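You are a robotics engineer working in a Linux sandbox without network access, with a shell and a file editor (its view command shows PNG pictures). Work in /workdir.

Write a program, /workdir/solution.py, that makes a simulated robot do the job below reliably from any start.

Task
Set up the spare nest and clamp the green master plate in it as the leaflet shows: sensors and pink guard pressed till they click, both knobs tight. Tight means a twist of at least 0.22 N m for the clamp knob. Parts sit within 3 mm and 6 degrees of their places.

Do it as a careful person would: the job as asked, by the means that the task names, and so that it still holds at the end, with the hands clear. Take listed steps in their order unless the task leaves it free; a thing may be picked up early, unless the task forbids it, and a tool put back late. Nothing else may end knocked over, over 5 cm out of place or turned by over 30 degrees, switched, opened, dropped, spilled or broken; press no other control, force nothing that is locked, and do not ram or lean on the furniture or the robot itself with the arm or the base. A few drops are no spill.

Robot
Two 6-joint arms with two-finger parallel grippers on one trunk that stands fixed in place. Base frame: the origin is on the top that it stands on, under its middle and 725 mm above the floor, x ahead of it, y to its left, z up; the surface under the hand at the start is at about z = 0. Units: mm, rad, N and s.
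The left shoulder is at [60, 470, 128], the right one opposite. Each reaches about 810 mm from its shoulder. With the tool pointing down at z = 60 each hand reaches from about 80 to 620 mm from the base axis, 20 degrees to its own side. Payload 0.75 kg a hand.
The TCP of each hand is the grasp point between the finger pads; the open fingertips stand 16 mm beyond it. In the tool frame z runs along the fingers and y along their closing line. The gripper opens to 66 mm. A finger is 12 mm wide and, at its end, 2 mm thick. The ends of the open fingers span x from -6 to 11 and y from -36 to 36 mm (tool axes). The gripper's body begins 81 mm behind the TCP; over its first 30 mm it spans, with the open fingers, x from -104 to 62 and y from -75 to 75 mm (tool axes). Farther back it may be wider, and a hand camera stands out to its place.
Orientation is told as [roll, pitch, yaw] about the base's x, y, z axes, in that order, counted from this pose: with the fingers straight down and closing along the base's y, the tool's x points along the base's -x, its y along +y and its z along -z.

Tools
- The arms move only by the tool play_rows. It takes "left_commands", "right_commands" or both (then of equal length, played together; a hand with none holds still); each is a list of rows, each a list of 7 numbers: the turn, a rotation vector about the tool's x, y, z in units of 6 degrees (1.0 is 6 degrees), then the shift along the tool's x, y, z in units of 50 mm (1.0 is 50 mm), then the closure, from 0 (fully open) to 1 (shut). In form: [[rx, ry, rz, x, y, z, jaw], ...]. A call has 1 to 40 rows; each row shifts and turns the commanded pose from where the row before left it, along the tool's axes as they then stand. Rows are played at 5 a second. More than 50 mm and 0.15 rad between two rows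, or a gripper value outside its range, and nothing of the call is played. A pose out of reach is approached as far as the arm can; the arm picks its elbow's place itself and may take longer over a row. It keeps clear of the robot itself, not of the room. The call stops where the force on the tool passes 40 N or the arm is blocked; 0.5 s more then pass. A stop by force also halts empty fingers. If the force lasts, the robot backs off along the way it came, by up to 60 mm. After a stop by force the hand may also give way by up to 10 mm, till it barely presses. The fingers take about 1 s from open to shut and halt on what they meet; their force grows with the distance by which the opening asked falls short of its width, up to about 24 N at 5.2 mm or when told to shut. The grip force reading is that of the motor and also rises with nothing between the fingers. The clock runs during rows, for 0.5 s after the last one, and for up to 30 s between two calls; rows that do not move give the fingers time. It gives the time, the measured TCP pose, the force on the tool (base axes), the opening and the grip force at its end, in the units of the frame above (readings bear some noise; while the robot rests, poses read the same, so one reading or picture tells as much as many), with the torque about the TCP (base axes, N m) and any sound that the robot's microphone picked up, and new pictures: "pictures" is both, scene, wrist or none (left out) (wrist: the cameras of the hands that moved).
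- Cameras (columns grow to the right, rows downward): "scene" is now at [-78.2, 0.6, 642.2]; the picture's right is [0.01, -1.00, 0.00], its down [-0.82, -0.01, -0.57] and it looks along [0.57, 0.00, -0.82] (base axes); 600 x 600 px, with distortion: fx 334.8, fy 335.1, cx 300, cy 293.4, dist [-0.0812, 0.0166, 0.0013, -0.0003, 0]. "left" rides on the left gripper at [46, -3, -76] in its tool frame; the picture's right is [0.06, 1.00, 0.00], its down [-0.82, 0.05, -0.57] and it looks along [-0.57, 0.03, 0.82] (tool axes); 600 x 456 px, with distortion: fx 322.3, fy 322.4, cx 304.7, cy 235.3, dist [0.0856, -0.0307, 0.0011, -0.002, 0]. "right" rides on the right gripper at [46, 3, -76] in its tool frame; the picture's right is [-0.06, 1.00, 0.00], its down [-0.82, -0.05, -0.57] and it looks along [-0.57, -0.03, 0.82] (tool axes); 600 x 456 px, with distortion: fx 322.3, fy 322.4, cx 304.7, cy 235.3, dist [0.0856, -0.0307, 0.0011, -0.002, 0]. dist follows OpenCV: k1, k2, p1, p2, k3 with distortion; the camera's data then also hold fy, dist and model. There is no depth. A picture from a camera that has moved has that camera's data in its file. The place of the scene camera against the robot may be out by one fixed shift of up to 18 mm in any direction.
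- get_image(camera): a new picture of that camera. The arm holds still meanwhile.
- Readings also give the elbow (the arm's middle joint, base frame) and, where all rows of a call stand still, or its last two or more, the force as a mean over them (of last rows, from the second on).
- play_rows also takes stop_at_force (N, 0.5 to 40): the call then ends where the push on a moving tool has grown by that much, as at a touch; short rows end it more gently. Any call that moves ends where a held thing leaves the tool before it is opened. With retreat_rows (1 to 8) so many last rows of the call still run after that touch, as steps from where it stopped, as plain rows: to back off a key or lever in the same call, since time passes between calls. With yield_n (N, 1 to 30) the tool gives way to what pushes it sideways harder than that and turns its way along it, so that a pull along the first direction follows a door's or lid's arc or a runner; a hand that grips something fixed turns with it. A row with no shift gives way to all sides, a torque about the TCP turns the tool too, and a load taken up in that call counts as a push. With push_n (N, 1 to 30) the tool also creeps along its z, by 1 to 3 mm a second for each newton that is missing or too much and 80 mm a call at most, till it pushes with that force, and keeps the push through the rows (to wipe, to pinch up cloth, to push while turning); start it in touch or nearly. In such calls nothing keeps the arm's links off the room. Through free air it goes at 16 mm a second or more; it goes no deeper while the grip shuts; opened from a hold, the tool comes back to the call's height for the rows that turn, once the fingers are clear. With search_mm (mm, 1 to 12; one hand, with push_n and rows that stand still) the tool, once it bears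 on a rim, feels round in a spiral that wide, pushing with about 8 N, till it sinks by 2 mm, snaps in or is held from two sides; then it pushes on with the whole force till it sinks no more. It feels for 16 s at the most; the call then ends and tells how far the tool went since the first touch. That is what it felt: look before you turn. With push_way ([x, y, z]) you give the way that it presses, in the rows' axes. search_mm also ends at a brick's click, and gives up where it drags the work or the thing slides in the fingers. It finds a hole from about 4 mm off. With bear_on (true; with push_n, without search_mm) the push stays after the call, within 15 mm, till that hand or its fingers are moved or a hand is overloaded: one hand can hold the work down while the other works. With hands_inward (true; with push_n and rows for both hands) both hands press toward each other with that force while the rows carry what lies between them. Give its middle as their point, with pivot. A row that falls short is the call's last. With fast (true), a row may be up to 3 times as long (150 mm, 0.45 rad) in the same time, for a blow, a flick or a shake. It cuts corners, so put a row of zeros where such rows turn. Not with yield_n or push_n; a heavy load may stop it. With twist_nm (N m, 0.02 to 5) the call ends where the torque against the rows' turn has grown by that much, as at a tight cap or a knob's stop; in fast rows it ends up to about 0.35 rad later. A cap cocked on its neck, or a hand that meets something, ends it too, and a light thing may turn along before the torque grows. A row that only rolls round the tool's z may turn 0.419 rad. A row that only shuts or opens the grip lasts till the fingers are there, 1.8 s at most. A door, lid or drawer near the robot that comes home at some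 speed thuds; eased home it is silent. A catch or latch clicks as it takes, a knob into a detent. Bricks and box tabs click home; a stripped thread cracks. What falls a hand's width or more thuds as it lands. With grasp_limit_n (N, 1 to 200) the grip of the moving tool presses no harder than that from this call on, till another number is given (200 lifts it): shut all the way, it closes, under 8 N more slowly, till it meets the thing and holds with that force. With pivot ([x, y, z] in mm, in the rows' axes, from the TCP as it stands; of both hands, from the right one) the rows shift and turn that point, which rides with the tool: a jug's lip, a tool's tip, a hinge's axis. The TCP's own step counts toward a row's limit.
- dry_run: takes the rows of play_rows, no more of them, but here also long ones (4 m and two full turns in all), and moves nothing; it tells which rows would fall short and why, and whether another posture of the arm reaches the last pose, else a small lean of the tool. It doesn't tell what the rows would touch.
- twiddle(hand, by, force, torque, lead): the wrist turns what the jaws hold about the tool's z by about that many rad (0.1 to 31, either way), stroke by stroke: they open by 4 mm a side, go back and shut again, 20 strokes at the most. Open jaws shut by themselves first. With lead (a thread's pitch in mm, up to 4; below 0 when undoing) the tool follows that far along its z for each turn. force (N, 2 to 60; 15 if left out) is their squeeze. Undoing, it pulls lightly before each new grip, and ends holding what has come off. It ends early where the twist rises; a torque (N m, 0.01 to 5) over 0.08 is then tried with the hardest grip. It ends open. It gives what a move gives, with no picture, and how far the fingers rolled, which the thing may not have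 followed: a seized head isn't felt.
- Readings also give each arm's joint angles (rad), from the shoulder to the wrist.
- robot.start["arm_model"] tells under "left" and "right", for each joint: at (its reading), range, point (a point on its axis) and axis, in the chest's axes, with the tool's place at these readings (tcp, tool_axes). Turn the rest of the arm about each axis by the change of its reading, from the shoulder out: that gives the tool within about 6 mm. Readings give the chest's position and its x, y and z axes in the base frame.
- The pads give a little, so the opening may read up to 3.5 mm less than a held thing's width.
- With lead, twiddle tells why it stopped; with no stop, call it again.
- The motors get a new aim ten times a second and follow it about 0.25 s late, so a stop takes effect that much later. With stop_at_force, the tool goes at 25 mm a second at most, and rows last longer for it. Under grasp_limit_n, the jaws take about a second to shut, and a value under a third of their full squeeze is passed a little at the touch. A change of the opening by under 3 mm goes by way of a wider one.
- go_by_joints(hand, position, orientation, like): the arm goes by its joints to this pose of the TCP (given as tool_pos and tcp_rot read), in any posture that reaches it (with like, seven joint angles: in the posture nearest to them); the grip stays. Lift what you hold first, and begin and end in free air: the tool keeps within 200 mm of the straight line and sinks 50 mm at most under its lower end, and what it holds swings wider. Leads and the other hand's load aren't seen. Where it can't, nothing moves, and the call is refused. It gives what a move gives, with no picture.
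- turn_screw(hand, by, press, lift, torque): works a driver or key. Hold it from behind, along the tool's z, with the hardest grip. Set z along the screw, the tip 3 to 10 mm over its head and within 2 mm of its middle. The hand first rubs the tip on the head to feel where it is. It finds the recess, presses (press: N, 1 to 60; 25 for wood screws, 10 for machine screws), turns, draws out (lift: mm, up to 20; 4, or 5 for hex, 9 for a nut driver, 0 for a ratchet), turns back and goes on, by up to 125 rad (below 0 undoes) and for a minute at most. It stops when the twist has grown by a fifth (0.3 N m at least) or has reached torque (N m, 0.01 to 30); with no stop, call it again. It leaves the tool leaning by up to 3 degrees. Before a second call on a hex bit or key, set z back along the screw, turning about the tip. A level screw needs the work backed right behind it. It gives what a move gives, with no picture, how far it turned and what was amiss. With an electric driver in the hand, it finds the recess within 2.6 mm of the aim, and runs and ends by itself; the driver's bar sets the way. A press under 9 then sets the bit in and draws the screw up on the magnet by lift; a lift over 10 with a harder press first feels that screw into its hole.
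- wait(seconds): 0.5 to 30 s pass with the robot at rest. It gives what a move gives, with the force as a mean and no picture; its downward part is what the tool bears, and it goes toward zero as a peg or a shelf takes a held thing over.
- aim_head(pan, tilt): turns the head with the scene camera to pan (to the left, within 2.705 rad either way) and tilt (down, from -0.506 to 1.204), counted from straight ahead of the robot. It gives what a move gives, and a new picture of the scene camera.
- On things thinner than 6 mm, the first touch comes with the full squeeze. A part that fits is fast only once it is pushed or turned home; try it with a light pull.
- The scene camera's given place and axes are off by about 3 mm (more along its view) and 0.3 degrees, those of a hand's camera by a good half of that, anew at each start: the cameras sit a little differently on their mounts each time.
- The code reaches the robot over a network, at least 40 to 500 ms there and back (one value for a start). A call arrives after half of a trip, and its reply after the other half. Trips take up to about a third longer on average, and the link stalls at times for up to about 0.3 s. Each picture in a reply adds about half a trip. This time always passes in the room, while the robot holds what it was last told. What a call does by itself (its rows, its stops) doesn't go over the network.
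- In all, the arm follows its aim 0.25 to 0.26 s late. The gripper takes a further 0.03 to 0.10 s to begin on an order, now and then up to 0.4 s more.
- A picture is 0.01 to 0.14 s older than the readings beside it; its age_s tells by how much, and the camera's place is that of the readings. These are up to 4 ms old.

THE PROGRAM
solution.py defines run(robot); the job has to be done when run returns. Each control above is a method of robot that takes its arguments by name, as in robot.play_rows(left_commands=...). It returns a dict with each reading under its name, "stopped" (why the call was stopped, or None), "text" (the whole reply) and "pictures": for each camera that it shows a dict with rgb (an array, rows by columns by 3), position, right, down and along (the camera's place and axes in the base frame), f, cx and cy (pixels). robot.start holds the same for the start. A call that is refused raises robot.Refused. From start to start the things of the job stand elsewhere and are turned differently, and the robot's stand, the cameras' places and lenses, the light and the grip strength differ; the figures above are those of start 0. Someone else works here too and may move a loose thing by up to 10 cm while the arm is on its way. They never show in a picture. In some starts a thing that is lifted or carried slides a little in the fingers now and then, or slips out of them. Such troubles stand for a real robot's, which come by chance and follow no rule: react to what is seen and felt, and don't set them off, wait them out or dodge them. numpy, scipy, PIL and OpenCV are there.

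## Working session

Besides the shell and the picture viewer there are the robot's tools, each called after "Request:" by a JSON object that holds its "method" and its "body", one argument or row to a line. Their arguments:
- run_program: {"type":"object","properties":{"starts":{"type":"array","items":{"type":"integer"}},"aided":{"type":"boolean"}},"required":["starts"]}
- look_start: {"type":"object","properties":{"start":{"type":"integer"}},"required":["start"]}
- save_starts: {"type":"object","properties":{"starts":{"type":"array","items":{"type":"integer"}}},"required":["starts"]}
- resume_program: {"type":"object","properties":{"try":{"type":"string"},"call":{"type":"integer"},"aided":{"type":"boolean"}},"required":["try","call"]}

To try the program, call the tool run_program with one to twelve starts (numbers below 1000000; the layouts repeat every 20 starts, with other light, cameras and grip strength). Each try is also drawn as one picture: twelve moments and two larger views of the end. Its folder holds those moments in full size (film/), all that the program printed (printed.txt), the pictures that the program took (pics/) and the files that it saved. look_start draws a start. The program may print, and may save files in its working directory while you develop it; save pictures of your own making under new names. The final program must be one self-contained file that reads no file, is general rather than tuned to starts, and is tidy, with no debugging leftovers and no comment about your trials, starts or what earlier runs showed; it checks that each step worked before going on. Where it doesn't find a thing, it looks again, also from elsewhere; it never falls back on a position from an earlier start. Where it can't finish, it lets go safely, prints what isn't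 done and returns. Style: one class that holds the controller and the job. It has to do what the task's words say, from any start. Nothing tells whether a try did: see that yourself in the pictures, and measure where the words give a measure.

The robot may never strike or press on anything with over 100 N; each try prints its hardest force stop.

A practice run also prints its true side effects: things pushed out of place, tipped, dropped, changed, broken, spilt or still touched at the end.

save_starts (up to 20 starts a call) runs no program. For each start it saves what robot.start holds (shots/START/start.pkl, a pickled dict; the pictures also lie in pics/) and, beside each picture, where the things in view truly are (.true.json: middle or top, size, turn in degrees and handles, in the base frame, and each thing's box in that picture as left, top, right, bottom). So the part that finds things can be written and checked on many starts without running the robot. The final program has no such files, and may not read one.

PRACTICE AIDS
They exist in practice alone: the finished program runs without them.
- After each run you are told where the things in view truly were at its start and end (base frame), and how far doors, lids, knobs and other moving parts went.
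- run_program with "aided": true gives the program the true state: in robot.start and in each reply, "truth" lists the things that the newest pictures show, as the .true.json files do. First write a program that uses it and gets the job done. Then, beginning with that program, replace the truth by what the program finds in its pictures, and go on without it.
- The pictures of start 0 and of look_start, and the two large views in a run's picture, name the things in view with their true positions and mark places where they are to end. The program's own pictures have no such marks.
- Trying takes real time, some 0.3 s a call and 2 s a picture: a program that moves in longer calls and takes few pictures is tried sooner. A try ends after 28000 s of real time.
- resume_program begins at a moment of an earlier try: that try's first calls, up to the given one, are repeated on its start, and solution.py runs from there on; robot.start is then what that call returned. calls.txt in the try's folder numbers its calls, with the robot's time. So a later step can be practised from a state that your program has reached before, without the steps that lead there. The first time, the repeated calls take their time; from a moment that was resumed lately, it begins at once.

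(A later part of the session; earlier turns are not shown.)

```bash
cd /workdir && cat src/a_math.py src/b_shapes.py
```

```text
"""Sets up the spare nest and clamps the master plate in it, in the order of the leaflet.

Units are mm, rad, N and s. Poses are 4 x 4 matrices. The work frame is the robot's base frame
as the scene camera sees it, with the bench at z = 0. Both arms are calibrated on the nest's own
markings, and every part is measured with the hand cameras before and after it is moved.
"""
from itertools import chain, product
from types import SimpleNamespace

import cv2
import numpy as np
from scipy.optimize import least_squares
from scipy.spatial.transform import Rotation

# ---------------------------------------------------------------------------- poses

UP = np.array([0.0, 0.0, 1.0])


def shift(x=0.0, y=0.0, z=0.0):
    pose = np.eye(4)
    pose[:3, 3] = x, y, z
    return pose


def turn(x=0.0, y=0.0, z=0.0):
    """The pose that turns by this rotation vector."""
    pose = np.eye(4)
    pose[:3, :3] = cv2.Rodrigues(np.array([x, y, z], float))[0]
    return pose


def inverse(pose):
    back = np.eye(4)
    back[:3, :3] = pose[:3, :3].T
    back[:3, 3] = -pose[:3, 3] @ pose[:3, :3]
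    return back


def carry(pose, points):
    return np.asarray(points, float) @ pose[:3, :3].T + pose[:3, 3]


def rotation_vector(matrix):
    return Rotation.from_matrix(matrix[:3, :3]).as_rotvec()


def nudged(pose, step):
    """The pose shifted by step[:3] and turned about its own origin by step[3:], in outer axes."""
    moved = turn(*step[3:]) @ pose
    moved[:3, 3] = pose[:3, 3] + step[:3]
    return moved


def difference(pose, origin):
    """The step that nudges origin to pose."""
    return np.r_[pose[:3, 3] - origin[:3, 3], rotation_vector(pose[:3, :3] @ origin[:3, :3].T)]


def unit(vector):
    return vector / (np.linalg.norm(vector, axis=-1, keepdims=True) + 1e-12)


def heading(pose):
    return np.arctan2(pose[1, 0], pose[0, 0])


# ---------------------------------------------------------------------------- arms

HANDS = ("right", "left")
OTHER = {"right": "left", "left": "right"}
TOOL_DOWN = np.diag([-1.0, 1.0, -1.0, 1.0])
UPPER_ARM, FOREARM, HAND_LENGTH = np.array([59.5, 0.0, 300.0]), 300.0, 199.7
JOINT_LOW = np.array([-2.9, -1.6, 0.45, -2.9, 0.2, -2.9])
JOINT_HIGH = np.array([2.9, 1.15, 2.95, 2.9, 2.12, 2.9])
SMALLEST_MOVE = np.array([0.3, 3.0, 1.5, 0.5, 0.5, 0.5]) / 1000
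FULL_OPENING = 66.0


def arm_frames(shoulder, q):
    """The frames of the upper arm, the forearm and the tool."""
    upper = shift(*shoulder) @ turn(z=q[0]) @ turn(y=q[1])
    fore = upper @ shift(*UPPER_ARM) @ turn(y=q[2])
    tool = fore @ shift(z=FOREARM) @ turn(z=q[3]) @ turn(y=q[4]) @ turn(z=q[5]) @ shift(z=HAND_LENGTH)
    return upper, fore, tool


def joints_for(shoulder, tool):
    """The joint angles (elbow up) for one or many tool poses; stretched where out of reach."""
    x, y, z = np.moveaxis(tool[..., :3, 3] - HAND_LENGTH * tool[..., :3, 2] - shoulder, -1, 0)
    upper, crook = np.linalg.norm(UPPER_ARM), np.arctan2(UPPER_ARM[0], UPPER_ARM[2])
    bend = np.arccos(np.clip((x * x + y * y + z * z - upper ** 2 - FOREARM ** 2) / (2 * upper * FOREARM), -1, 1))
    waist = np.arctan2(y, x)
    pitch = np.arctan2(np.hypot(x, y), z) + bend - np.arctan2(FOREARM * np.sin(bend), upper + FOREARM * np.cos(bend))
    across = np.stack([-np.sin(waist), np.cos(waist), 0 * waist], -1)
    along = np.stack([np.cos(waist) * np.sin(pitch), np.sin(waist) * np.sin(pitch), np.cos(pitch)], -1)
    rest = np.stack([np.cross(across, along), across, along], -2) @ tool[..., :3, :3]
    return np.stack([waist, pitch - bend - crook, bend + crook, np.arctan2(rest[..., 1, 2], rest[..., 0, 2]),
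                     np.arccos(np.clip(rest[..., 2, 2], -1, 1)), np.arctan2(rest[..., 2, 1], -rest[..., 2, 0])], -1)


def weight_torques(q):
    """Roughly what the arm's own weight asks of each joint, in N m."""
    hand = 0.8 * (np.sin(q[1] + q[2]) * np.cos(q[4]) + np.cos(q[1] + q[2]) * np.sin(q[4]) * np.cos(q[3]))
    elbow = 4.0 * np.sin(q[1] + q[2]) + hand
    return np.array([0, 7.1 * np.sin(q[1] + 0.196) + elbow, elbow, 0, hand, 0])


def dead_band(q):
    """By how much the command must lead each joint to move it backwards and forwards."""
    load = weight_torques(q)
    backwards = np.array([-2, -12 - 4.2 * load[1], -15, -3.5, -4 - 6 * load[4], -2.5])
    forwards = np.array([2, 3 - 0.75 * load[1], 3, 3.5, 4 - 6 * load[4], 2.5])
    return backwards / 1000, forwards / 1000


def at_ease(q):
    """The command under which the arm stays at these joint angles and presses on nothing."""
    return q + np.mean(dead_band(q), 0)


# An arm's errors: joint zeros, bending under load, the shoulder's place, the camera's seat.
ERROR_SPREAD = np.r_[[0.03, 0.02, 0.02, 0.05, 0.05, 0.05], [0.001, 0.002, 0.005],
                     [12, 12, 8], [0.1, 0.1, 0.1], [0.003, 0.003, 0.003]]


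def joint_errors(errors, q):
    return errors[:6] + np.array([0, errors[6], errors[7], 0, errors[8], 0]) * (weight_torques(q) - [0, 7, 4, 0, 0, 0])


def true_tool(shoulder, errors, q):
    return arm_frames(shoulder + errors[9:12], q + joint_errors(errors, q))[2]


def tool_reading(reply, hand):
    pose = np.eye(4)
    pose[:3, :3] = Rotation.from_euler("xyz", reply[hand + "_tcp_rot"]).as_matrix()
    pose[:3, 3] = reply[hand + "_tool_pos"]
    return pose @ TOOL_DOWN


# ---------------------------------------------------------------------------- shapes
#
# A solid is a row (round, x, y, foot, top, a, b): an upright cone with the radii a and b at its
# foot and top, or a box with the half sides a and b. A crease is a sample of a visible edge:
# its point, its tangent, the normals of its two faces and the change of tone outward across it
# (zero where that depends on the light).

BRIGHTER, DARKER, LESS_RED, ANY_TONE = (1, 0, 0), (-1, 0, 0), (0, -1, 0), (0, 0, 0)


def creases(points, tangents, one_face, other_face, tone=ANY_TONE):
    return np.stack(np.broadcast_arrays(points, tangents, one_face, other_face, np.array(tone, float)), 1)


def spokes(count):
    angles = (np.arange(count) + 0.5) * 2 * np.pi / count
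    return np.c_[np.cos(angles), np.sin(angles), np.zeros(count)]


def ring(x, y, z, radius, tone=ANY_TONE, face=UP):
    """A circle on a level face."""
    out = spokes(int(12 + 1.5 * radius))
    return creases([x, y, z] + radius * out, np.cross(UP, out), face, face, tone)


def line(start, end, one_face=UP, other_face=UP, tone=ANY_TONE, spacing=3.5):
    start, end = np.array(start, float), np.array(end, float)
    count = int(np.clip(np.linalg.norm(end - start) / spacing, 2, 24))
    shares = (np.arange(count)[:, None] + 1) / (count + 1)
    return creases(start + shares * (end - start), unit(end - start), one_face, other_face, tone)


def corners(x, y, z, a, b):
    return np.array([[x - a, y - b, z], [x + a, y - b, z], [x + a, y + b, z], [x - a, y + b, z]], float)


def polygon(points, tone):
    """An anticlockwise outline on a top face."""
    return np.concatenate([line(a, b, tone=tone) for a, b in zip(points, np.roll(points, -1, 0))])


def hull_points(solid):
    is_round, x, y, foot, top, a, b = solid
    if is_round:
        return np.r_[[x, y, foot] + a * spokes(16), [x, y, top] + b * spokes(16)]
    return np.r_[corners(x, y, foot, a, b), corners(x, y, top, a, b)]


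def shape_of(solids=(), marks=(), colour=None):
    solids = np.array(solids, float).reshape(-1, 7)
    hull = np.concatenate([np.zeros((0, 3)), *map(hull_points, solids)])
    return SimpleNamespace(solids=solids, creases=np.concatenate([np.zeros((0, 5, 3)), *marks]), hull=hull,
                           bounds=(hull.min(0, initial=np.inf), hull.max(0, initial=-np.inf)),
                           colours=[colour] * len(solids))


def joined(*shapes):
    whole = shape_of(np.concatenate([shape.solids for shape in shapes]), [shape.creases for shape in shapes])
    whole.colours = [colour for shape in shapes for colour in shape.colours]
    return whole


def turned(profile, colour=None, x=0.0, y=0.0):
    """A turned body from its (radius, height) corners, foot first."""
    profile = np.array([(0, profile[0][1]), *profile, (0, profile[-1][1])], float)
    slopes = unit(np.diff(profile, axis=0))
    rims = []
    for (radius, z), below, above in zip(profile[1:-1], slopes, slopes[1:]):
        if below @ above < 0.85:
            out = spokes(int(12 + 2 * radius))
            faces = [out * slope[1] - UP * slope[0] for slope in (below, above)]
            rims.append(creases([x, y, z] + radius * out, np.cross(UP, out), *faces))
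    cones = [(1, x, y, z0, z1, r0, r1) for (r0, z0), (r1, z1) in zip(profile, profile[1:]) if z1 > z0]
    return shape_of(cones, rims, colour)


def box(length, width, height, colour=None, x=0.0, y=0.0, bevel=0.0):
    foot, rise, edges = corners(x, y, bevel, length / 2 - bevel, width / 2 - bevel), (height - 2 * bevel) * UP, []
    sides = np.array([[0, -1, 0], [1, 0, 0], [0, 1, 0], [-1, 0, 0]], float)
    for i, (a, b) in enumerate(zip(foot, np.roll(foot, -1, 0))):
        edges += [line(a, b, sides[i], -UP), line(a + rise, b + rise, sides[i], UP), line(a, a + rise, sides[i], sides[i - 1])]
    return shape_of([(0, x, y, 0, height, length / 2, width / 2)], edges, colour)


def bores(height, *holes):
    """The mouths of holes (x, radius) that go right through."""
    return shape_of(marks=[ring(x, 0, z, radius, face=face)
                           for x, radius in holes for z, face in ((height, UP), (0, -UP))])


def distance(shape, points):
    """How far points (in the shape's axes) lie outside the shape; negative inside."""
    is_round, x, y, foot, top, a, b = shape.solids.T
    dx, dy, z = np.abs(points[..., :1] - x), np.abs(points[..., 1:2] - y), points[..., 2:]
    radius = a + (b - a) * np.clip((z - foot) / (top - foot), 0, 1)
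    gaps = np.stack([np.where(is_round, np.hypot(dx, dy) - radius, dx - a),
                     np.where(is_round, -np.inf, dy - b), np.maximum(foot - z, z - top)])
    return (np.linalg.norm(np.maximum(gaps, 0), axis=0) + np.minimum(gaps.max(0), 0)).min(-1)


def surface_points(shape):
    sides = [side for eye in 1000 * spokes(3) for side in limbs(shape, eye)]
    return np.r_[shape.hull, np.concatenate([shape.creases, *sides])[::2, 0]]


def limbs(shape, eye):
    """The lines along which the round solids turn out of sight."""
    lines = []
    for _, x, y, foot, top, a, b in shape.solids[(shape.solids[:, 0] > 0) & (shape.solids[:, 4] > shape.solids[:, 3] + 4)]:
        grazing = (a + (b - a) * (eye[2] - foot) / (top - foot)) / (np.hypot(eye[0] - x, eye[1] - y) + 1e-9)
        if abs(grazing) < 0.95:
            for angle in np.arctan2(eye[1] - y, eye[0] - x) + np.arccos(grazing) * np.array([-1, 1]):
                out = np.array([np.cos(angle), np.sin(angle), 0])
                ends = [x, y, foot] + a * out, [x, y, top] + b * out
                lines.append(line(*ends, unit(eye - ends[0]), unit(eye - ends[0]), spacing=2.5))
    return lines


# ---------------------------------------------------------------------------- the kit

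NEST_TOP, NEST_FLOOR = 16.0, 5.0
SOCKETS = [(35.1, -45.0), (-50.0, -35.0)]
POCKETS = {"long block": (90.0, 54.8, 7.3, 36.3), "medium block": (7.0, 67.8, 9.3, 28.3),
           "short block": (-77.0, 77.7, 11.3, 20.3)}
PIN_HOLES = [(94.9, -95.6), (-116.0, -95.6), (-116.0, 21.3)]
POST_HOLES = [(127.5, 49.8), (127.5, -40.1)]
STUD_X, STUD_Y, DOWEL_Y, STUD_TOP = 10.0, 132.1, 157.1, 86.0
PLATE_SEAT, PLATE_TOP = (4.3, -0.2, 54.0), 4.8
SLOT_ANGLES = [-0.3, 29.5, -30.0, -44.2, -59.0, -89.7, -134.6, -150.0, 180.4, 149.0, 135.4, 119.4]


def nest_shape():
    marks = [polygon(corners(0, 0, NEST_TOP, 144.9, 175.0), DARKER),
             ring(-80, 143, NEST_TOP, 21.65, DARKER), ring(-80, 143, NEST_TOP, 24.0, BRIGHTER)]
    marks += [polygon(corners(x, y, NEST_TOP, a, b), BRIGHTER) for x, y, a, b in POCKETS.values()]
    marks += [ring(x, y, NEST_TOP, 10.4, LESS_RED) for x, y in SOCKETS]
    marks += [ring(x, y, NEST_TOP, 5.05, BRIGHTER) for x, y in PIN_HOLES]
    marks += [ring(x, y, NEST_TOP, 3.9, BRIGHTER) for x, y in POST_HOLES]
    marks += [ring(x, y, NEST_TOP, radius, tone) for x, y, _ in corners(0.3, 0, 0, 127.3, 158.2)
              for radius, tone in ((2.3, BRIGHTER), (5.7, DARKER))]
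    studs = [turned([(3.7, NEST_TOP), (3.7, STUD_TOP - 0.8), (3.0, STUD_TOP)], "grey", STUD_X, side * STUD_Y)
             for side in (-1, 1)]
    dowels = [shape_of([(1, STUD_X, side * DOWEL_Y, NEST_TOP, 72.5, 3.0, 3.0)], colour="grey") for side in (-1, 1)]
    return joined(shape_of([(0, 0, 0, 0, NEST_TOP, 145, 175)], marks, "grey"), *studs, *dowels)


def plate_shape():
    """The master plate, with its origin under the boss."""
    rim = [(113.7, -111.2), (113.7, 111.5), (-209.3, 111.5), (-209.3, 76.3), (-132.1, 76.3), (-132.1, -111.2)]
    marks = [polygon(np.array([(x, y, PLATE_TOP + 1.1) for x, y in rim]), ANY_TONE), ring(-81.2, 0.8, PLATE_TOP + 1, 7.4, DARKER)]
    marks += [ring(x - PLATE_SEAT[0], y - PLATE_SEAT[1], PLATE_TOP, 5.1) for x, y in PIN_HOLES]
    marks += [ring(x, y, PLATE_TOP, 2.8, BRIGHTER) for x, y in ((36.6, 72.3), (18.0, 72.5), (37.8, 41.1), (18.2, 40.8))]
    marks += [polygon(carry(turn(z=np.radians(angle)), corners(48.5, 0, PLATE_TOP, 11, 0.9)), BRIGHTER)[np.r_[:6, 8:14]]
              for angle in SLOT_ANGLES]
    sheet = shape_of([(0, -9.2, 0.15, 0, PLATE_TOP, 122.9, 111.35), (0, -170.7, 93.9, 0, PLATE_TOP, 38.6, 17.6)], marks, "green")
    return joined(sheet, turned([(7.3, PLATE_TOP), (4.3, PLATE_TOP + 2.6), (3.7, PLATE_TOP + 10.4)], "green"))


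NEST = nest_shape()
NEST_FACE = shape_of([(0, 0, 0, NEST_TOP - 0.1, NEST_TOP, 145, 175)], colour="grey")
PLATE_SPACE = shape_of([(0, 0, 0, NEST_TOP + 4, 80, 140, 170), (0, -185, 94, 0, 80, 50, 48)])
NEST_MARKS = shape_of([(0, x, y, NEST_TOP - 0.1, NEST_TOP, a, b) for x, y, a, b in POCKETS.values()]
                      + [(1, x, y, NEST_TOP - 0.1, NEST_TOP, 6, 6) for x, y in SOCKETS + PIN_HOLES + POST_HOLES]
                      + [(1, x, y, NEST_TOP - 0.1, NEST_TOP, 6, 6) for x, y, _ in corners(0.3, 0, 0, 127.3, 158.2)]
                      + [(1, -80, 143, NEST_TOP - 0.1, NEST_TOP, 25, 25), (0, -134, 0, NEST_TOP - 0.1, NEST_TOP, 9, 100)] + NEST.solids[1:].tolist())
SHAPES = {
    "sensor": joined(turned([(4.5, 0), (5, 1), (5, 11), (8.85, 11), (8.85, 15.8)], "grey"), turned([(8.85, 15.8), (8.85, 44.6)], "orange")),
    "long block": box(72, 14, 50, "grey", bevel=0.65),
    "medium block": box(56, 18, 50, "grey", bevel=0.65),
    "short block": box(40, 22, 50, "grey", bevel=0.65),
    "pin": turned([(4.7, 0), (4.7, 11), (13.5, 11), (13.5, 13.5), (7.25, 13.5), (7.25, 49), (4.2, 49), (4.2, 54.3), (1.5, 58.4)], "grey"),
    "post": turned([(2.8, 0), (3.7, 1.75), (3.7, 11), (8, 11), (8, 56.2), (2.95, 71)], "grey"),
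    "pillar": joined(box(53, 24, 43, "black"), bores(43, (-12.5, 4.5), (12.5, 4.5))),
    "plate": plate_shape(),
    "finger": joined(box(71, 22, 10, "red", bevel=0.15), bores(10, (0, 4.5), (25, 3.5))),
    "collar": joined(turned([(11, 0), (11, 9)], "brass"), bores(9, (0, 4.4))),
    "knob": turned([(8.4, 0), (8.4, 15.7), (16.9, 15.7), (16.9, 27.7), (13.2, 30.3)], "black"),
    "guard": joined(turned([(12.7, 0), (12.7, 17.7), (10.7, 21.6)], "pink"), shape_of(marks=[ring(0, 0, 0, 5, BRIGHTER, -UP)])),
}


RACK = box(122, 238, 15, "dark")
WALL = box(200, 1700, 900, "grey", x=100)
RAILS = box(210, 190, 36, x=-9)
LEAFLET = joined(box(190, 424, 3, "grey", x=245), box(30, 424, 270, "grey", x=335),
                 shape_of([(0, 164 + 10.6 * tier, 0, 18 * tier, 18 * tier + 18, 10, 211) for tier in range(15)]))
LEAFLET_SIDES = shape_of(marks=[line((153, -210, 6), (304, -210, 263), tone=DARKER), line((304, 210, 263), (153, 210, 6), tone=DARKER)])
SILL_DEPTH, SILL_HEIGHT = 58.0, 272.0
POLE = turned([(58, 0), (58, 25), (42, 25), (42, 260)])
ARM_BASE = turned([(108, 0), (108, 15), (75, 15), (75, 175)])
# The colours of parts, each with the least half width of a patch that could be a part.
PART_COLOURS = {"orange": 5.5, "red": 4.0, "pink": 6.0, "brass": 3.0, "green": np.inf, "black": 6.0, "grey": 3.5}
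```

```bash
cd /workdir && cat src/c_vision.py src/d_gripper.py src/e_kinds.py
```

```text
# ---------------------------------------------------------------------------- cameras

TONE_AXES = np.array([[1 / 3, 0.45, -0.25], [1 / 3, 0.0, 0.5], [1 / 3, -0.45, -0.25]], np.float32)


def camera_pose(picture):
    pose = shift(*picture["position"])
    pose[:3, :3] = Rotation.from_matrix(np.array([picture[axis] for axis in ("right", "down", "along")]).T).as_matrix()
    return pose


def view_of(picture, pose):
    """A picture as brightness, redness and greenness, with its camera and a mask of usable pixels."""
    rgb = np.asarray(picture["rgb"], np.float32)
    free = np.zeros(rgb.shape[:2], np.float32)
    free[2:-2, 2:-2] = 1
    return SimpleNamespace(rgb=rgb, tones=rgb @ TONE_AXES, free=free, pose=pose, lens=np.array(picture["dist"], float),
                           focal=np.array([picture["f"], picture["fy"]]), centre=np.array([picture["cx"], picture["cy"]]))


def seen_from(view, pose, **changes):
    return SimpleNamespace(**{**vars(view), "pose": pose, **changes})


def project(view, points):
    pose = view.pose.astype(points.dtype)
    seen = (points - pose[:3, 3]) @ pose[:3, :3]
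    depth = np.maximum(seen[..., 2], 1.0)
    x, y = np.clip(seen[..., 0] / depth, -60, 60), np.clip(seen[..., 1] / depth, -60, 60)
    spread = np.minimum(x * x + y * y, 2.0)
    (k1, k2, p1, p2, _), (fx, fy), (cx, cy) = view.lens.tolist(), view.focal.tolist(), view.centre.tolist()
    scale = 1 + spread * (k1 + k2 * spread) + 2 * (p1 * y + p2 * x)
    return np.stack([(x * scale + p2 * spread) * fx + cx, (y * scale + p1 * spread) * fy + cy], -1)


def rays(view, pixels):
    matrix = np.r_[np.c_[np.diag(view.focal), view.centre], [[0, 0, 1]]]
    flat = cv2.undistortPoints(np.array(pixels, float).reshape(-1, 1, 2), matrix, view.lens)[:, 0]
    return np.c_[flat, np.ones(len(flat))] @ view.pose[:3, :3].T


def at_height(view, pixels, z):
    ways = rays(view, pixels)
    return view.pose[:3, 3] + ways * ((z - view.pose[2, 3]) / np.minimum(ways[:, 2], -1e-3))[:, None]


def sample(image, pixels):
    flat = pixels.reshape(-1, 2).astype(np.float32)
    padded = np.resize(flat, (len(flat) // 1000 + 1, 1000, 2))
    values = cv2.remap(image, padded, None, cv2.INTER_LINEAR, borderMode=cv2.BORDER_REPLICATE)
    return values.reshape(-1, *image.shape[2:])[:len(flat)].reshape(*pixels.shape[:-1], *image.shape[2:])


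def paint_hull(image, pixels, value):
    cv2.fillConvexPoly(image, cv2.convexHull(np.round(pixels * 8).astype(np.int32)), value, shift=3)


def pixels_and_normals(view, points, tangents):
    pixels = project(view, points)
    along = unit(project(view, points + 0.2 * tangents) - pixels)
    return pixels, np.stack([-along[..., 1], along[..., 0]], -1)


# ---------------------------------------------------------------------------- fitting shapes to edges


def outline(view, shape, pose, others=()):
    """The creases of the shape that the view should show, past itself and the other things."""
    eye = carry(inverse(pose), view.pose[:3, 3])
    edges = np.concatenate([shape.creases, *limbs(shape, eye)])
    ways = unit(eye - edges[:, 0])
    shown = np.maximum((edges[:, 2] * ways).sum(1), (edges[:, 3] * ways).sum(1)) > 0.05
    shown &= sample(view.free, project(view, carry(pose, edges[:, 0]))) > 0.99
    edges, ways = edges[shown], ways[shown]
    sight = edges[:, None, 0] + ways[:, None] * np.geomspace(1, 90, 22)[:, None]
    shown = np.ones(len(edges), bool)
    if len(shape.solids):
        shown = distance(shape, sight).min(1) > np.clip(distance(shape, edges[:, 0]), -0.7, 0) - 0.2
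    for other in others:
        shown &= distance(other.shape, carry(inverse(other.pose) @ pose, sight[:, 4:])).min(1) > 1.0
    return edges[shown]


def tone_step(change, tones):
    """The size of a change of tone, counted along the expected one where that is known."""
    return np.where(tones.any(-1), (change * tones).sum(-1), np.linalg.norm(change, axis=-1))


def best_poses(view, edges, poses, blur, count=1):
    """Of many candidate poses, those whose outline lies best on the picture's edges."""
    tones = cv2.GaussianBlur(view.tones, (0, 0), blur)
    edges = edges[::len(edges) // 130 + 1].astype(np.float32)
    scores = []
    for batch in np.array_split(poses.astype(np.float32), len(poses) // 300 + 1):
        points, tangents = (edges[:, i] @ batch[:, :3, :3].transpose(0, 2, 1) for i in (0, 1))
        pixels, normals = pixels_and_normals(view, points + batch[:, None, :3, 3], tangents)
        outer, inner = sample(tones, pixels + blur * normals), sample(tones, pixels - blur * normals)
        steps = tone_step(outer - inner, edges[:, 4]) / (np.maximum(outer[..., 0], inner[..., 0]) + 20)
        scores.append((np.tanh(steps / 0.12) * sample(view.free, pixels)).sum(1))
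    return poses[np.argsort(-np.concatenate(scores))[:count]]


def match_edges(view, edges, pose, reach):
    """For each crease, the nearest strong edge across it: its pixel, normal and whether there is one."""
    pixels, normals = pixels_and_normals(view, carry(pose, edges[:, 0]), edges[:, 1] @ pose[:3, :3].T)
    offsets = np.arange(-reach - 1, reach + 1.01, 0.5)
    across = pixels[:, None] + normals[:, None] * offsets[:, None]
    aside = 0.7 * normals[:, None, ::-1] * [1, -1]
    profile = (sample(view.tones, across + aside) + sample(view.tones, across - aside)) / 2
    steps = tone_step(profile[:, 2:] - profile[:, :-2], edges[:, None, 4]) / (profile[..., :1].mean(1) + 20)
    peaks = (steps[:, 1:-1] >= steps[:, :-2]) & (steps[:, 1:-1] > steps[:, 2:])
    merit = peaks * np.sqrt(np.maximum(steps[:, 1:-1], 0)) * np.exp(-0.5 * (offsets[2:-2] / reach) ** 2)
    best, rows = merit.argmax(1), np.arange(len(edges))
    before, peak, after = (steps[rows, best + i] for i in range(3))
    offset = offsets[best + 2] + 0.25 * np.clip((before - after) / np.minimum(before - 2 * peak + after, -1e-6), -1, 1)
    found = peaks[rows, best] & (peak > 0.025) & (sample(view.free, across[:, [0, -1]]).min(1) > 0.99)
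    return pixels + normals * offset[:, None], normals, found


def fit_shape(views, shape, expected, spread, pivot, others=(), start=None, reaches=(5, 3, 2, 1.5)):
    """Moves the shape onto the edges in the views, held to the expected pose by the given spread.

    Gives the pose, the share and number of creases that lie on an edge, and the covariance of
    the step about the pivot (a point in outer axes).
    """
    spread = np.asarray(spread, float)
    origin = shift(*pivot)
    local = inverse(origin) @ expected
    step = np.zeros(6) if start is None else difference(start @ inverse(local), origin)
    pose = nudged(origin, step) @ local
    probes = np.diag([0.1] * 3 + [0.001] * 3)
    for reach in reaches:
        matches = []
        for view in views:
            edges = outline(view, shape, pose, others)
            matches.append((view, edges[:, 0], *match_edges(view, edges, pose, reach)))
        found = np.concatenate([match[4] for match in matches])

        def misses(trial):
            trial_pose = nudged(origin, trial) @ local
            return np.concatenate([((project(view, carry(trial_pose, points)) - pixels) * normals).sum(1)
                                   for view, points, pixels, normals, _ in matches])

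        miss = misses(step)
        slopes = np.array([(misses(step + probe) - miss) / probe.max() for probe in probes]).T
        for width in reach * np.array([0.7, 0.5, 0.35, 0.3]):
            weighted = slopes.T * found / (1 + (miss / width) ** 2) ** 2
            information = weighted @ slopes + np.diag(spread ** -2)
            change = -np.linalg.solve(information, weighted @ miss + step / spread ** 2)
            step, miss = step + change, miss + slopes @ change
        pose = nudged(origin, step) @ local
    on_edge = int((found & (np.abs(miss) < 0.8)).sum())
    return SimpleNamespace(pose=pose, share=on_edge / max(len(found), 1), count=on_edge, step=step,
                           covariance=np.linalg.inv(information))


def best_fit(views, shape, expected, spread, pivot, others, ranges, reaches=(4, 3, 2, 1.5), count=3):
    """Fits from the expected pose and from the best of a grid of steps; a far fit must be clearly better."""
    edges = outline(views[0], shape, expected, others)
    if len(edges) < 10:
        return SimpleNamespace(pose=expected, share=0.0, count=0, step=np.zeros(6))
    starts = best_poses(views[0], edges, poses_around(expected, pivot, *ranges), 1.5, count)
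    fits = [fit_shape(views, shape, expected, spread, pivot, others, start, reaches) for start in (expected, *starts)]
    return max(fits, key=lambda fit: fit.count * fit.share * (1.15 if fit is fits[0] else 1))


def poses_around(pose, pivot, *ranges):
    """The pose nudged about the pivot by every combination of the six ranges of steps."""
    steps = np.stack(np.meshgrid(*ranges), -1).reshape(-1, 6)
    moves = np.tile(np.eye(4), (len(steps), 1, 1))
    moves[:, :3, :3] = Rotation.from_rotvec(steps[:, 3:]).as_matrix()
    moves[:, :3, 3] = pivot + steps[:, :3]
    return moves @ shift(*-pivot) @ pose


def span(limit, spacing):
    return np.arange(-round(limit / spacing), round(limit / spacing) + 1) * spacing


# ---------------------------------------------------------------------------- the gripper

# Cross-sections (z, x from, x to, y from, y to) in tool axes; a finger's y counts from its pad.
FINGER_SECTIONS = [(17, -2.5, 8, 0, 2), (-8, -7, 13, 0, 12), (-32, -11, 18, 0, 22)]
KNUCKLE_SECTIONS = [(-42, -26, 26, 3, 30), (-66, -26, 26, 3, 60)]
BODY_SECTIONS = [[(-42, -26, 26, 22, 55), (-66, -26, 26, 22, 75)], [(-42, -26, 26, -55, -22), (-66, -26, 26, -75, -22)],
                 [(-66, -25, 25, -75, 75), (-95, -25, 25, -75, 75)],
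                 [(-68, 25, 62, -15, 15), (-100, 25, 62, -15, 15)], [(-88, -104, -25, -28, 28), (-135, -104, -25, -28, 28)],
                 [(-95, -40, 40, -35, 35), (-240, -40, 40, -35, 35)]]
FINGER_RIM = np.array([(-9.28, 0.2, -25), (-2.16, 0.2, 17.03), (7.98, 0.2, 17.03), (7.98, 1.44, 17.03), (14.5, 14.92, -15)])


def skin(near, far, spacing):
    """Points on the surface between two cross-sections."""
    def filled(low, high):
        return np.linspace(low, high, int(np.max(np.abs(np.subtract(high, low))) / spacing) + 2)

    points = []
    for layer, (z, x0, x1, y0, y1) in enumerate(filled(near, far)):
        grid = np.stack(np.meshgrid(filled(x0, x1), filled(y0, y1), [z]), -1)[:, :, 0]
        points += [grid.reshape(-1, 3)] if layer == 0 else [grid[0], grid[-1], grid[1:-1, 0], grid[1:-1, -1]]
    return np.concatenate(points)


FINGER_POINTS = np.concatenate([skin(near, far, spacing) for near, far, spacing in zip(FINGER_SECTIONS, FINGER_SECTIONS[1:], (9, 13))])
BODY_POINTS = np.concatenate([skin(near, far, spacing) for (near, far), spacing in zip(BODY_SECTIONS, (25, 25, 30, 20, 25, 50))])


def both_fingers(points, opening):
    outward = points + [0, opening / 2, 0]
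    return outward, outward * [1, -1, 1]


def finger_points(opening):
    return np.concatenate(both_fingers(FINGER_POINTS, opening))


def fingertips_shape(opening):
    """The edges of the fingers that the hand's own camera sees against the room."""
    one, other = both_fingers(FINGER_RIM, opening)
    ends = [(0, 1), (1, 2), (3, 4)]
    sides = [(one[b], one[a]) for a, b in ends] + [(other[a], other[b]) for a, b in ends]
    return shape_of(marks=[line(*side, -UP, -UP, BRIGHTER, spacing=1.5) for side in sides])


def mask_fingers(view, tool, opening):
    blocked = np.zeros(view.free.shape, np.uint8)
    for points in (np.r_[FINGER_POINTS, [(-12, 0, -55), (20, 30, -45)]], skin(*KNUCKLE_SECTIONS, 12)):
        for side in both_fingers(points, opening):
            paint_hull(blocked, project(view, carry(tool, side)), 1)
    view.free[cv2.dilate(blocked, np.ones((5, 5), np.uint8)) > 0] = 0


def reaching(shoulder, point, lean=0.0, roll=0.0):
    """The tool at the point, pointing down and leaning away from the shoulder."""
    bearing = np.arctan2(point[1] - shoulder[1], point[0] - shoulder[0])
    return shift(*point) @ turn(z=bearing) @ turn(y=-lean) @ TOOL_DOWN @ turn(z=roll)


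# ---------------------------------------------------------------------------- the room as a relief

RELIEF_CORNER, RELIEF_CELL, RELIEF_CELLS = np.array([-250.0, -850.0]), 2.0, np.array([600, 850])


def relief_of(things):
    """Maps of the things' heights: narrowed by 4 mm, exact, and widened by 2, 10 and 22 mm."""
    heights = np.zeros(RELIEF_CELLS[::-1], np.float32)
    hulls = [carry(thing.pose, hull_points(solid)) for thing in things for solid in thing.shape.solids]
    for hull in sorted(hulls, key=lambda points: points[:, 2].max()):
        paint_hull(heights, (hull[:, :2] - RELIEF_CORNER) / RELIEF_CELL, hull[:, 2].max())
    close, near, wide = (cv2.dilate(heights, cv2.getStructuringElement(cv2.MORPH_ELLIPSE, (size, size))) for size in (3, 11, 23))
    return SimpleNamespace(core=cv2.erode(heights, np.ones((5, 5))), exact=heights, close=close, near=near, wide=wide)


def sill_gap(front, tools):
    """For each tool pose, how far the gripper stays from the window sill that juts out over the bench."""
    x, z = (tools[:, axis, :3] @ BODY_POINTS.T + tools[:, axis, 3:] for axis in (0, 2))
    return np.maximum(front - x, SILL_HEIGHT - z).min(1)


def headroom(heights, poses, points):
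    """For each pose, how far the points that ride with it stay above the map."""
    least = [np.zeros(0)]
    for first in range(0, len(poses), 500):
        placed = poses[first:first + 500, :3].astype(np.float32) @ np.c_[points, np.ones(len(points))].T.astype(np.float32)
        columns, rows = ((placed[:, axis] - float(RELIEF_CORNER[axis])) / RELIEF_CELL for axis in (0, 1))
        least.append((placed[:, 2] - cv2.remap(heights, columns, rows, cv2.INTER_NEAREST)).min(1))
    return np.concatenate(least)


# ---------------------------------------------------------------------------- kinds of parts

ACROSS, BACKWARDS, ALONG, ENDWISE = np.eye(4), turn(z=np.pi), turn(z=np.pi / 2), turn(x=np.pi / 2)
UPRIGHT, FLAT, ON_END, UPSIDE_DOWN = np.eye(4), turn(x=np.pi / 2), turn(y=np.pi / 2), turn(y=np.pi)


RESTING = np.array([20, 20, 0.5, 0.004, 0.004, 0.3])
RAISED = np.array([20, 20, 6, 0.03, 0.03, 0.3])
LEANING = np.array([20, 20, 1.5, 0.3, 0.3, 0.3])
# The share of a part's creases that a good picture shows, where that is less than usual.
CLARITY = {"sensor": 0.7, "pin": 0.66, "finger": 0.8, "knob": 0.74, "guard": 0.76}


def all_round(tilts, spins):
    """Each tilt at every heading that looks different."""
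    counts = [1 if spins > 2 and abs(tilt[2, 2]) > 0.99 else 12 if spins == 2 else 24 for tilt in tilts]
    return [turn(z=index * np.pi / 12) @ tilt for tilt, count in zip(tilts, counts) for index in range(count)]


def grasps_of(shape, grips, pad):
    """The tool's poses in the part's axes, pitched all round each closing axis."""
    grasps = []
    for height, closing, width, depths in grips:
        for (rank, depth), pitch in product(enumerate(depths), np.radians(np.arange(-180, 180, 5))):
            tool = shift(z=height) @ closing @ turn(y=pitch) @ TOOL_DOWN @ shift(x=-pad, z=-depth)
            if distance(shape, carry(tool, finger_points(width + 2))).min() > 0:
                grasps.append(SimpleNamespace(tool=tool, width=width, cost=0.4 * rank + width / 100))
    return grasps


def swivelled(kind, pose, angle):
    """The pose turned about the upright through the part's middle."""
    middle = shift(*carry(pose, kind.middle))
    return middle @ turn(z=angle) @ inverse(middle) @ pose


def kind_of(name, grips, rests, mouth, flips=False, spins=24, pad=2.5, seat_lean=1.1):
    """A kind of part.

    A grip is (height on the part's axis, closing axis, width, depths toward the fingertips), a rest
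    is (attitude, cost of setting it down so), and the mouth is how far above its seat it first meets it.
    """
    shape = SHAPES[name]
    middle = shift(z=shape.bounds[1][2] / 2)
    overturns = (np.eye(4), middle @ turn(x=np.pi) @ inverse(middle)) if flips else (np.eye(4),)
    centred = [(attitude @ inverse(middle), cost) for attitude, cost in rests]
    return SimpleNamespace(
        name=name, shape=shape, points=surface_points(shape), middle=middle[:3, 3], colour=shape.colours[-1],
        clarity=CLARITY.get(name, 0.88), has_stem=name in ("sensor", "pin", "post"), spins=spins, is_round=spins > 2,
        symmetries=np.array([turn(z=2 * np.pi * spin / spins) @ overturn for overturn in overturns for spin in range(spins)]),
        attitudes=all_round([UPRIGHT] + [attitude for attitude, _ in rests if attitude is not UPRIGHT], spins),
        leanings=all_round([turn(y=angle) for angle in np.radians([35, 62, 118, 145]) if spins > 2], spins),
        rests=[(shift(z=-carry(pose, shape.hull)[:, 2].min()) @ pose, cost) for pose, cost in centred],
        grasps=grasps_of(shape, grips, pad), mouth=mouth, seat_lean=seat_lean)


def block_kind(name, mouth, depth):
    length, width, height = np.subtract(*SHAPES[name].bounds[::-1])
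    sizes = (ACROSS, width), (ALONG, length), (ENDWISE, height)
    grips = [(height / 2, closing, size, (depth, 14)) for closing, size in sizes if size < 58]
    return kind_of(name, grips, [(UPRIGHT, 0), (FLAT, 1), (ON_END, 1.5)], mouth, flips=True, spins=2)


KINDS = {kind.name: kind for kind in (
    kind_of("sensor", [(32, ACROSS, 18, (2, 11))], [(UPRIGHT, 2), (ON_END, 1), (UPSIDE_DOWN, 0)], 11),
    block_kind("long block", 12, 9),
    block_kind("medium block", 12, 9),
    block_kind("short block", 12, 9),
    kind_of("pin", [(33, ACROSS, 15, (2, 11))], [(UPRIGHT, 3), (turn(y=np.radians(100)), 1)], 11),
    kind_of("post", [(36, ACROSS, 16, (2, 11.5))], [(ON_END, 1)], 11),
    block_kind("pillar", 70, 6),
    kind_of("plate", [(PLATE_TOP + 6, closing, 8, (13,)) for closing in (ALONG, ALONG @ BACKWARDS)], [(UPRIGHT, 0)], 10,
            spins=1, seat_lean=0.27),
    kind_of("finger", [(5, closing @ spin, width, (12.5, 14.5)) for closing, width in ((ACROSS, 22), (ENDWISE, 10)) for spin in (ACROSS, BACKWARDS)],
            [(UPRIGHT, 0), (FLAT, 1), (ON_END, 1)], 27, flips=True, spins=1),
    kind_of("collar", [(4.5, ACROSS, 22, (13, 14.7))], [(UPRIGHT, 0), (ON_END, 3)], 17, flips=True),
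    kind_of("knob", [(21.5, ACROSS, 34, (9, 12))], [(UPRIGHT, 0), (ON_END, 1), (UPSIDE_DOWN, 0)], 8, pad=0, seat_lean=0.02),
    kind_of("guard", [(11, ACROSS, 25.5, (9, 12))], [(UPRIGHT, 0), (ON_END, 1), (UPSIDE_DOWN, 0)], 8, seat_lean=0.5))}


def leaflet_steps():
    """The leaflet's steps in their order, each a list of kinds of parts with their seats in the nest's axes."""
    clamps = [shift(STUD_X, side * STUD_Y) @ turn(z=side * np.pi / 2) for side in (-1, 1)]
    return [[("sensor", shift(x, y, NEST_FLOOR)) for x, y in SOCKETS],
            [(name, shift(x, y, NEST_FLOOR - 1) @ ALONG) for name, (x, y, _, _) in POCKETS.items()],
            [("pin", shift(x, y, NEST_FLOOR)) for x, y in PIN_HOLES],
            [("post", shift(x, y, NEST_FLOOR)) for x, y in POST_HOLES],
            [("pillar", clamp @ shift(x=12.5, z=NEST_TOP)) for clamp in clamps],
            [("plate", shift(*PLATE_SEAT))],
            [("finger", clamp @ shift(z=59)) for clamp in clamps],
            [("collar", clamp @ shift(z=69)) for clamp in clamps],
            [("knob", clamp @ shift(z=78)) for clamp in clamps],
            [("guard", shift(*PLATE_SEAT) @ shift(z=PLATE_TOP + 2))]]
```

```bash
cd /workdir && cat src/f_finding.py src/l_const.py
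```

```text
# ---------------------------------------------------------------------------- finding things

def thing_of(kind, shape, pose, spread=RESTING):
    return SimpleNamespace(kind=kind, shape=shape, pose=pose, spread=spread, range=400.0, quality=1.0)


def tints_of(view):
    """Redness, blueness and brightness, as logarithms."""
    red, green, blue = np.moveaxis(np.log(cv2.GaussianBlur(view.rgb, (0, 0), 0.8) + 4), -1, 0)
    return np.stack([red - green, blue - green, (red + green + blue) / 3], -1)


def bench_tint(view, nest):
    """The tint of the bench, from a strip in front of the nest and beside it."""
    strip = np.concatenate([polygon(corners(0, 0, 0, 145 + gap, 175 + gap), ANY_TONE)[:, 0] for gap in (20, 35, 50)])
    pixels = project(view, carry(nest.pose, strip[strip[:, 0] < 0]))
    return sample(tints_of(view), pixels[sample(view.free, pixels) > 0.99])


def local_mean(values, chosen, width, inertia):
    """The mean of the chosen values around each pixel, drawn to zero where few are chosen."""
    weights = chosen.astype(np.float32)
    return cv2.blur(values * weights, (width, width)) / (cv2.blur(weights, (width, width)) + inertia)


def colour_masks(view, bench):
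    """Which pixels could be of each colour, judged against the bench's tint."""
    red, blue, light = np.moveaxis(tints_of(view) - bench, -1, 0)
    plain = (red < 0.4) & (blue > -0.5)
    light = light - local_mean(light, plain & (red - blue < 0.14) & (light > -0.9), 161, 0.03)
    masks = {"bench": plain & (red - blue < 0.14) & (light > -0.8), "green": plain & (blue < -0.08 - 1.05 * red) & (light > -0.5),
             "orange": (red > 0.6) & (blue < -0.3 * red), "red": (red > 0.6) & (blue > -0.42 * red) & (blue < -0.05 * red),
             "pink": (red > 0.4) & (blue > -0.03 - 0.1 * red), "brass": (red < 0.7) & (blue < -0.6)}
    neutral = plain & ~masks["bench"] & ~masks["green"]
    return {**masks, "grey": neutral & (light > -0.75), "black": neutral & (light < -0.25),
            "dark": neutral & (light < 0), "light": light}


def in_front(view, hull):
    """The convex hull cut off just in front of the camera."""
    depths = (hull - view.pose[:3, 3]) @ view.pose[:3, 2] - 30
    kept, cut = hull[depths > 0], hull[depths <= 0, None]
    shares = depths[depths > 0] / (depths[depths > 0] - depths[depths <= 0, None])
    return np.r_[kept, (kept + shares[..., None] * (cut - kept)).reshape(-1, 3)]


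def silhouettes(view, things, corner=(0, 0), size=None):
    """For each colour, the pixels that the things' solids of that colour cover."""
    covers = {}
    for thing in things:
        for solid, colour in zip(thing.shape.solids, thing.shape.colours):
            points = in_front(view, carry(thing.pose, hull_points(solid)))
            if len(points):
                paint_hull(covers.setdefault(colour, np.zeros(size or view.free.shape, np.uint8)), project(view, points) - corner, 1)
    return covers


def union(masks, like):
    return np.any([np.zeros(like.shape, bool), *masks], 0)


def widened(mask, radius):
    return cv2.dilate(mask.astype(np.uint8), cv2.getStructuringElement(cv2.MORPH_ELLIPSE, (2 * radius + 1, 2 * radius + 1))) > 0


def odd_patches(view, colours, nest):
    """Grey pixels on the grey nest that differ from their surroundings, away from its own markings."""
    light = colours["light"].astype(np.float32)
    face, marks = (union(silhouettes(view, [thing_of("nest", shape, nest.pose)]).values(), light) for shape in (NEST_FACE, NEST_MARKS))
    bare = ~widened(~face | (view.free == 0), 4) & ~widened(marks, 4) & colours["grey"]
    odd = cv2.morphologyEx(light, cv2.MORPH_GRADIENT, np.ones((3, 3))) > 0.09
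    for _ in range(2):
        odd |= np.abs(light - local_mean(light, bare & ~odd, 81, 1e-4)) > 0.15
    return ~widened(~widened(odd & bare, 4), 4)


def scene_of(view, tint, bench, supports):
    """What a search for parts needs to know of a view: colours, the bench and the size of a pixel on it."""
    grid = np.stack(np.meshgrid(*map(np.arange, view.free.shape[::-1])), -1)
    ground = at_height(view, grid, 0).reshape(*view.free.shape, 3)
    above = ground + (view.pose[:3, 3] - ground) * 50 / view.pose[2, 3]
    on_bench, over_bench = (((points[..., :2] > bench[0]) & (points[..., :2] < bench[1])).all(-1) for points in (ground, above))
    return SimpleNamespace(view=view, colours=colour_masks(view, tint), grid=grid, on_bench=on_bench, over_bench=over_bench | on_bench, odd=np.zeros_like(on_bench),
                           scale=np.linalg.norm(ground - view.pose[:3, 3], axis=-1) / view.focal[0], relief=relief_of(supports))


def account_for(scene, things):
    """Notes the pixels of each colour that no known thing accounts for, and those that no known part hides."""
    view, colours = scene.view, scene.colours
    covers = [widened(cover, 3) & colours[colour] if colour else widened(cover, 8) for colour, cover in silhouettes(view, things).items()]
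    parts = union(silhouettes(view, [thing for thing in things if thing.kind in KINDS and thing.kind != "plate"]).values(), view.free)
    vivid = union([colours[colour] for colour in ("orange", "red", "pink")], view.free)
    left = ((scene.on_bench | scene.over_bench & vivid) & ~union(covers, view.free) | scene.odd & ~widened(parts, 4)) & (view.free > 0)
    scene.things, scene.shown = things, (view.free > 0) & ~parts
    scene.news = {colour: left & colours[colour] for colour in (*PART_COLOURS, "dark")}


def dropped(scene, kind, pose, freedom, pixel=None):
    """The pose slid along the line of sight (through the pixel, if given) till the part rests on what is under it."""
    eye, middle = scene.view.pose[:3, 3], carry(pose, kind.middle)
    way = middle - eye if pixel is None else rays(scene.view, [pixel])[0]
    points = carry(pose, kind.points) - middle

    def raised(rise):
        return eye + way * (np.reshape(rise, (-1, 1)) - points[:, 2].min() - eye[2]) / min(way[2], -1e-3)

    rises = np.arange(0.0, 101, 2)
    poses = np.tile(np.eye(4), (len(rises), 1, 1))
    poses[:, :3, 3] = raised(rises)
    if kind.has_stem and pose[2, 2] > 0.999:
        rise = NEST_FLOOR * (headroom(scene.relief.core, poses[2:3], points[np.argmin(points[:, 2])][None])[0] < 0)
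    else:
        gaps = headroom(scene.relief.exact if freedom is LEANING else scene.relief.core, poses, points)
        lowest = np.argmax(gaps > -1.5)
        rise = rises[lowest] - np.clip(gaps[lowest], -1.5, 1)
    return shift(*raised(rise)[0] - middle) @ pose


def silhouette_match(view, gains, kind, pose):
    """Slides the part's silhouette to where it gains the most; gives the gain and the slide in pixels."""
    pixels = project(view, carry(pose, kind.shape.hull))
    zoom = 40 / max(np.ptp(pixels, axis=0).max(), 40)
    small = seen_from(view, view.pose, focal=zoom * view.focal, centre=zoom * view.centre)
    low, size = np.floor(zoom * pixels.min(0)), np.ceil(zoom * np.ptp(pixels, axis=0)).astype(int) + 2
    window = np.c_[zoom * np.eye(2), size // 2 - low]
    scores = np.zeros(size[::-1] + 1, np.float32)
    for colour, stamp in silhouettes(small, [thing_of(kind.name, kind.shape, pose)], low, tuple(size[::-1])).items():
        scores += cv2.matchTemplate(cv2.warpAffine(gains[colour], window, tuple(2 * size)), stamp.astype(np.float32), cv2.TM_CCORR)
    _, score, _, place = cv2.minMaxLoc(scores)
    return score / zoom ** 2, (place - size // 2) / zoom


def agreement(scene, kind, pose):
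    """The share of the part's silhouette that is in view, and the shares of that which have its colour and are unexplained."""
    pixels = project(scene.view, carry(pose, kind.shape.hull))
    low, high = (np.clip(bound, -200, 800).astype(int) for bound in (pixels.min(0), pixels.max(0) + 2))
    covers = silhouettes(scene.view, [thing_of(kind.name, kind.shape, pose)], low, tuple(np.maximum(high - low, 1)[::-1]))
    pixels = np.argwhere(covers.get(kind.colour, [[0]])) + low[::-1]
    seen = pixels[((pixels >= 0) & (pixels < scene.shown.shape)).all(1)]
    seen = tuple(seen[scene.shown[tuple(seen.T)]].T)
    return len(seen[0]) / max(len(pixels), 1), *(masks[kind.colour][seen].sum() / max(len(seen[0]), 1) for masks in (scene.colours, scene.news))


def fit_part(scene, kind, pose, freedom):
    """Fits a part that rests on what is under it, and rates it: its quality is about 1 for a true part."""
    others = [thing for thing in scene.things if distance(thing.shape, carry(inverse(thing.pose) @ pose, kind.middle)) < 80]
    for reaches in ((7, 5, 3), (3, 2, 1.5)):
        pose = dropped(scene, kind, pose, freedom)
        fit = fit_shape([scene.view], kind.shape, pose, freedom, carry(pose, kind.middle), others, reaches=reaches)
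        pose = fit.pose
    part = thing_of(kind.name, kind.shape, pose, freedom)
    part.in_view, coloured, fresh = agreement(scene, kind, pose)
    part.quality = (min(fit.share / kind.clarity, 1.1) * min(coloured + 0.3, 1) * min(0.8 + 0.4 * fresh, 1) * min(fit.count / 35, 1)
                    * (0.92 if freedom is LEANING else 1) * (fresh > 0.12))
    part.merit = part.quality ** 3 * (fit.count + 60) * (0.85 if freedom is LEANING else 1) * (1 if pose[2, 2] > 0.99 else 0.8)
    part.range = np.linalg.norm(carry(pose, kind.middle) - scene.view.pose[:3, 3]) / part.in_view if part.in_view else np.inf
    part.quality = min(part.quality, part.in_view - 0.06)
    return part


def identify(scene, seed, odds):
    """The part that best accounts for the unexplained pixels at the seed, given the odds for each kind."""
    kinds = [KINDS[name] for name in odds if scene.news[KINDS[name].colour][seed[1], seed[0]]]
    colours = scene.colours
    gains = {colour: (np.where(scene.news[colour], 1, np.where(colours[colour], -0.1, -0.4 - 0.6 * colours["bench"])) * scene.shown).astype(np.float32)
             for colour in {colour for kind in kinds for colour in kind.shape.colours}}
    around = at_height(scene.view, [seed], 20)[0, :2] + 25 * spokes(8)[:, :2]
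    freedoms = [RESTING] + [LEANING] * bool(np.ptp(sample(scene.relief.near, (around - RELIEF_CORNER) / RELIEF_CELL)) > 4)
    matches = []
    for kind in kinds:
        for attitude in kind.attitudes + kind.leanings * (len(freedoms) > 1):
            is_rest = any(attitude is rest for rest in kind.attitudes)
            pose = dropped(scene, kind, attitude, RESTING if is_rest else LEANING, seed)
            score, slide = silhouette_match(scene.view, gains, kind, pose)
            matches.append((score, kind, pose, seed + slide, is_rest))
    matches.sort(key=lambda match: -match[0])
    parts, tried = [], []
    for score, kind, pose, pixel, is_rest in matches:
        family = kind.name, *np.round(np.abs(pose[2, :3]) * is_rest, 1)
        if score > 0.6 * matches[0][0] and tried.count(family) < (2 if is_rest else 4):
            tried.append(family)
            for freedom in freedoms if is_rest else [LEANING]:
                start = dropped(scene, kind, pose, freedom, pixel)
                if agreement(scene, kind, start)[0] > 0.6 and not (freedom is LEANING and any(part.quality > 0.93 for part in parts)):
                    parts.append(fit_part(scene, kind, start, freedom))
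    return max(parts, key=lambda part: part.merit * odds[part.kind], default=None)


def widest_patch(scene, kinds, allowed):
    """The middle pixel and half width of an unexplained patch that could be a part of one of these kinds."""
    for colour in PART_COLOURS:
        if any(KINDS[name].colour == colour for name in kinds):
            widths = cv2.distanceTransform((scene.news[colour] & allowed).astype(np.uint8), cv2.DIST_L2, 3) * scene.scale
            if widths.max() > PART_COLOURS[colour]:
                return scene.grid.reshape(-1, 2)[widths.argmax()], widths.max()
    return None, 0.0


def new_parts(scene, odds):
    """Finds the parts that account for the unexplained patches of a near view."""
    found, open_to_search = [], ~widened(scene.view.free == 0, 8) & (scene.scale < 1.3)
    for _ in range(14):
        seed, width = widest_patch(scene, odds, open_to_search)
        if not width:
            break
        part = identify(scene, seed, odds)
        new_parts.log.append((seed, part and '%s q%.2f in%.2f' % (part.kind, part.quality, part.in_view)))
        if part and part.quality > 0.6:
            found.append(part)
            account_for(scene, scene.things + [part])
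        open_to_search &= np.linalg.norm(scene.grid - seed, axis=-1) * scene.scale > (4 if found and part is found[-1] else 22) + width
    return found


new_parts.log = []


def find_large(scene, shape, headings, spread):
    """Finds the rack or the plate: the widest unexplained patch of its colour."""
    view, middle, colour = scene.view, shift(*np.mean(shape.bounds, 0)), shape.colours[0]
    patch = ~widened(~widened(scene.news[colour], 3), 3)
    seed = scene.grid.reshape(-1, 2)[cv2.distanceTransform(patch.astype(np.uint8), cv2.DIST_L2, 3).argmax()]
    point = at_height(view, [seed], middle[2, 3] + 2 * spread[0])[0]
    gains, kind = {colour: np.where(patch, 1, -1).astype(np.float32)}, SimpleNamespace(name=colour, shape=shape)
    matches = [(*silhouette_match(view, gains, kind, shift(*point) @ turn(z=yaw) @ inverse(middle)), yaw)
               for yaw in np.arange(headings) * np.pi / 24]
    fits = []
    for _, slide, yaw in sorted(matches, key=lambda match: -match[0])[:6]:
        pivot = at_height(view, [seed + slide], point[2])[0]
        fits.append(best_fit([view], shape, shift(*pivot) @ turn(z=yaw) @ inverse(middle), [20, 20, *spread, 0.2],
                             pivot, (), (span(24, 2), span(24, 2), 0, 0, 0, span(0.06, 0.03)), reaches=(3, 2, 1.5)))
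    return max(fits, key=lambda fit: fit.count * fit.share)
# ---------------------------------------------------------------------------- the job

# Views of the nest: how far short of its middle and aside of it, height, lean and roll.
CALIBRATION_VIEWS = [(150, 0, 220, 0.05, 0.0), (70, 0, 165, 0.3, 0.0), (130, 70, 150, 0.0, 0.9),
                     (130, -70, 150, 0.0, -0.9), (40, 0, 160, 0.25, 2.3), (160, 0, 135, -0.15, 0.0)]
APPROACH = 50.0
FINGER_PLAY = 12.0
STIR_DEPTH = 4.5
PADS = np.array([2.5, 0.0, 11.0])
REGRASP_COST = 2.5
SKEW_COST = 4.0
TIGHT_COST = 8.0
CLUTTER_HEIGHT = 58.0
ROLL_LIMIT = 2.8
KNOB_TWIST = 0.3
KNOB_GRIP = 31.0
SURE = 0.8
CLICKING = ("sensor", "guard")
MOST_SETBACKS = 45
TIME_LIMIT = 3600.0
```

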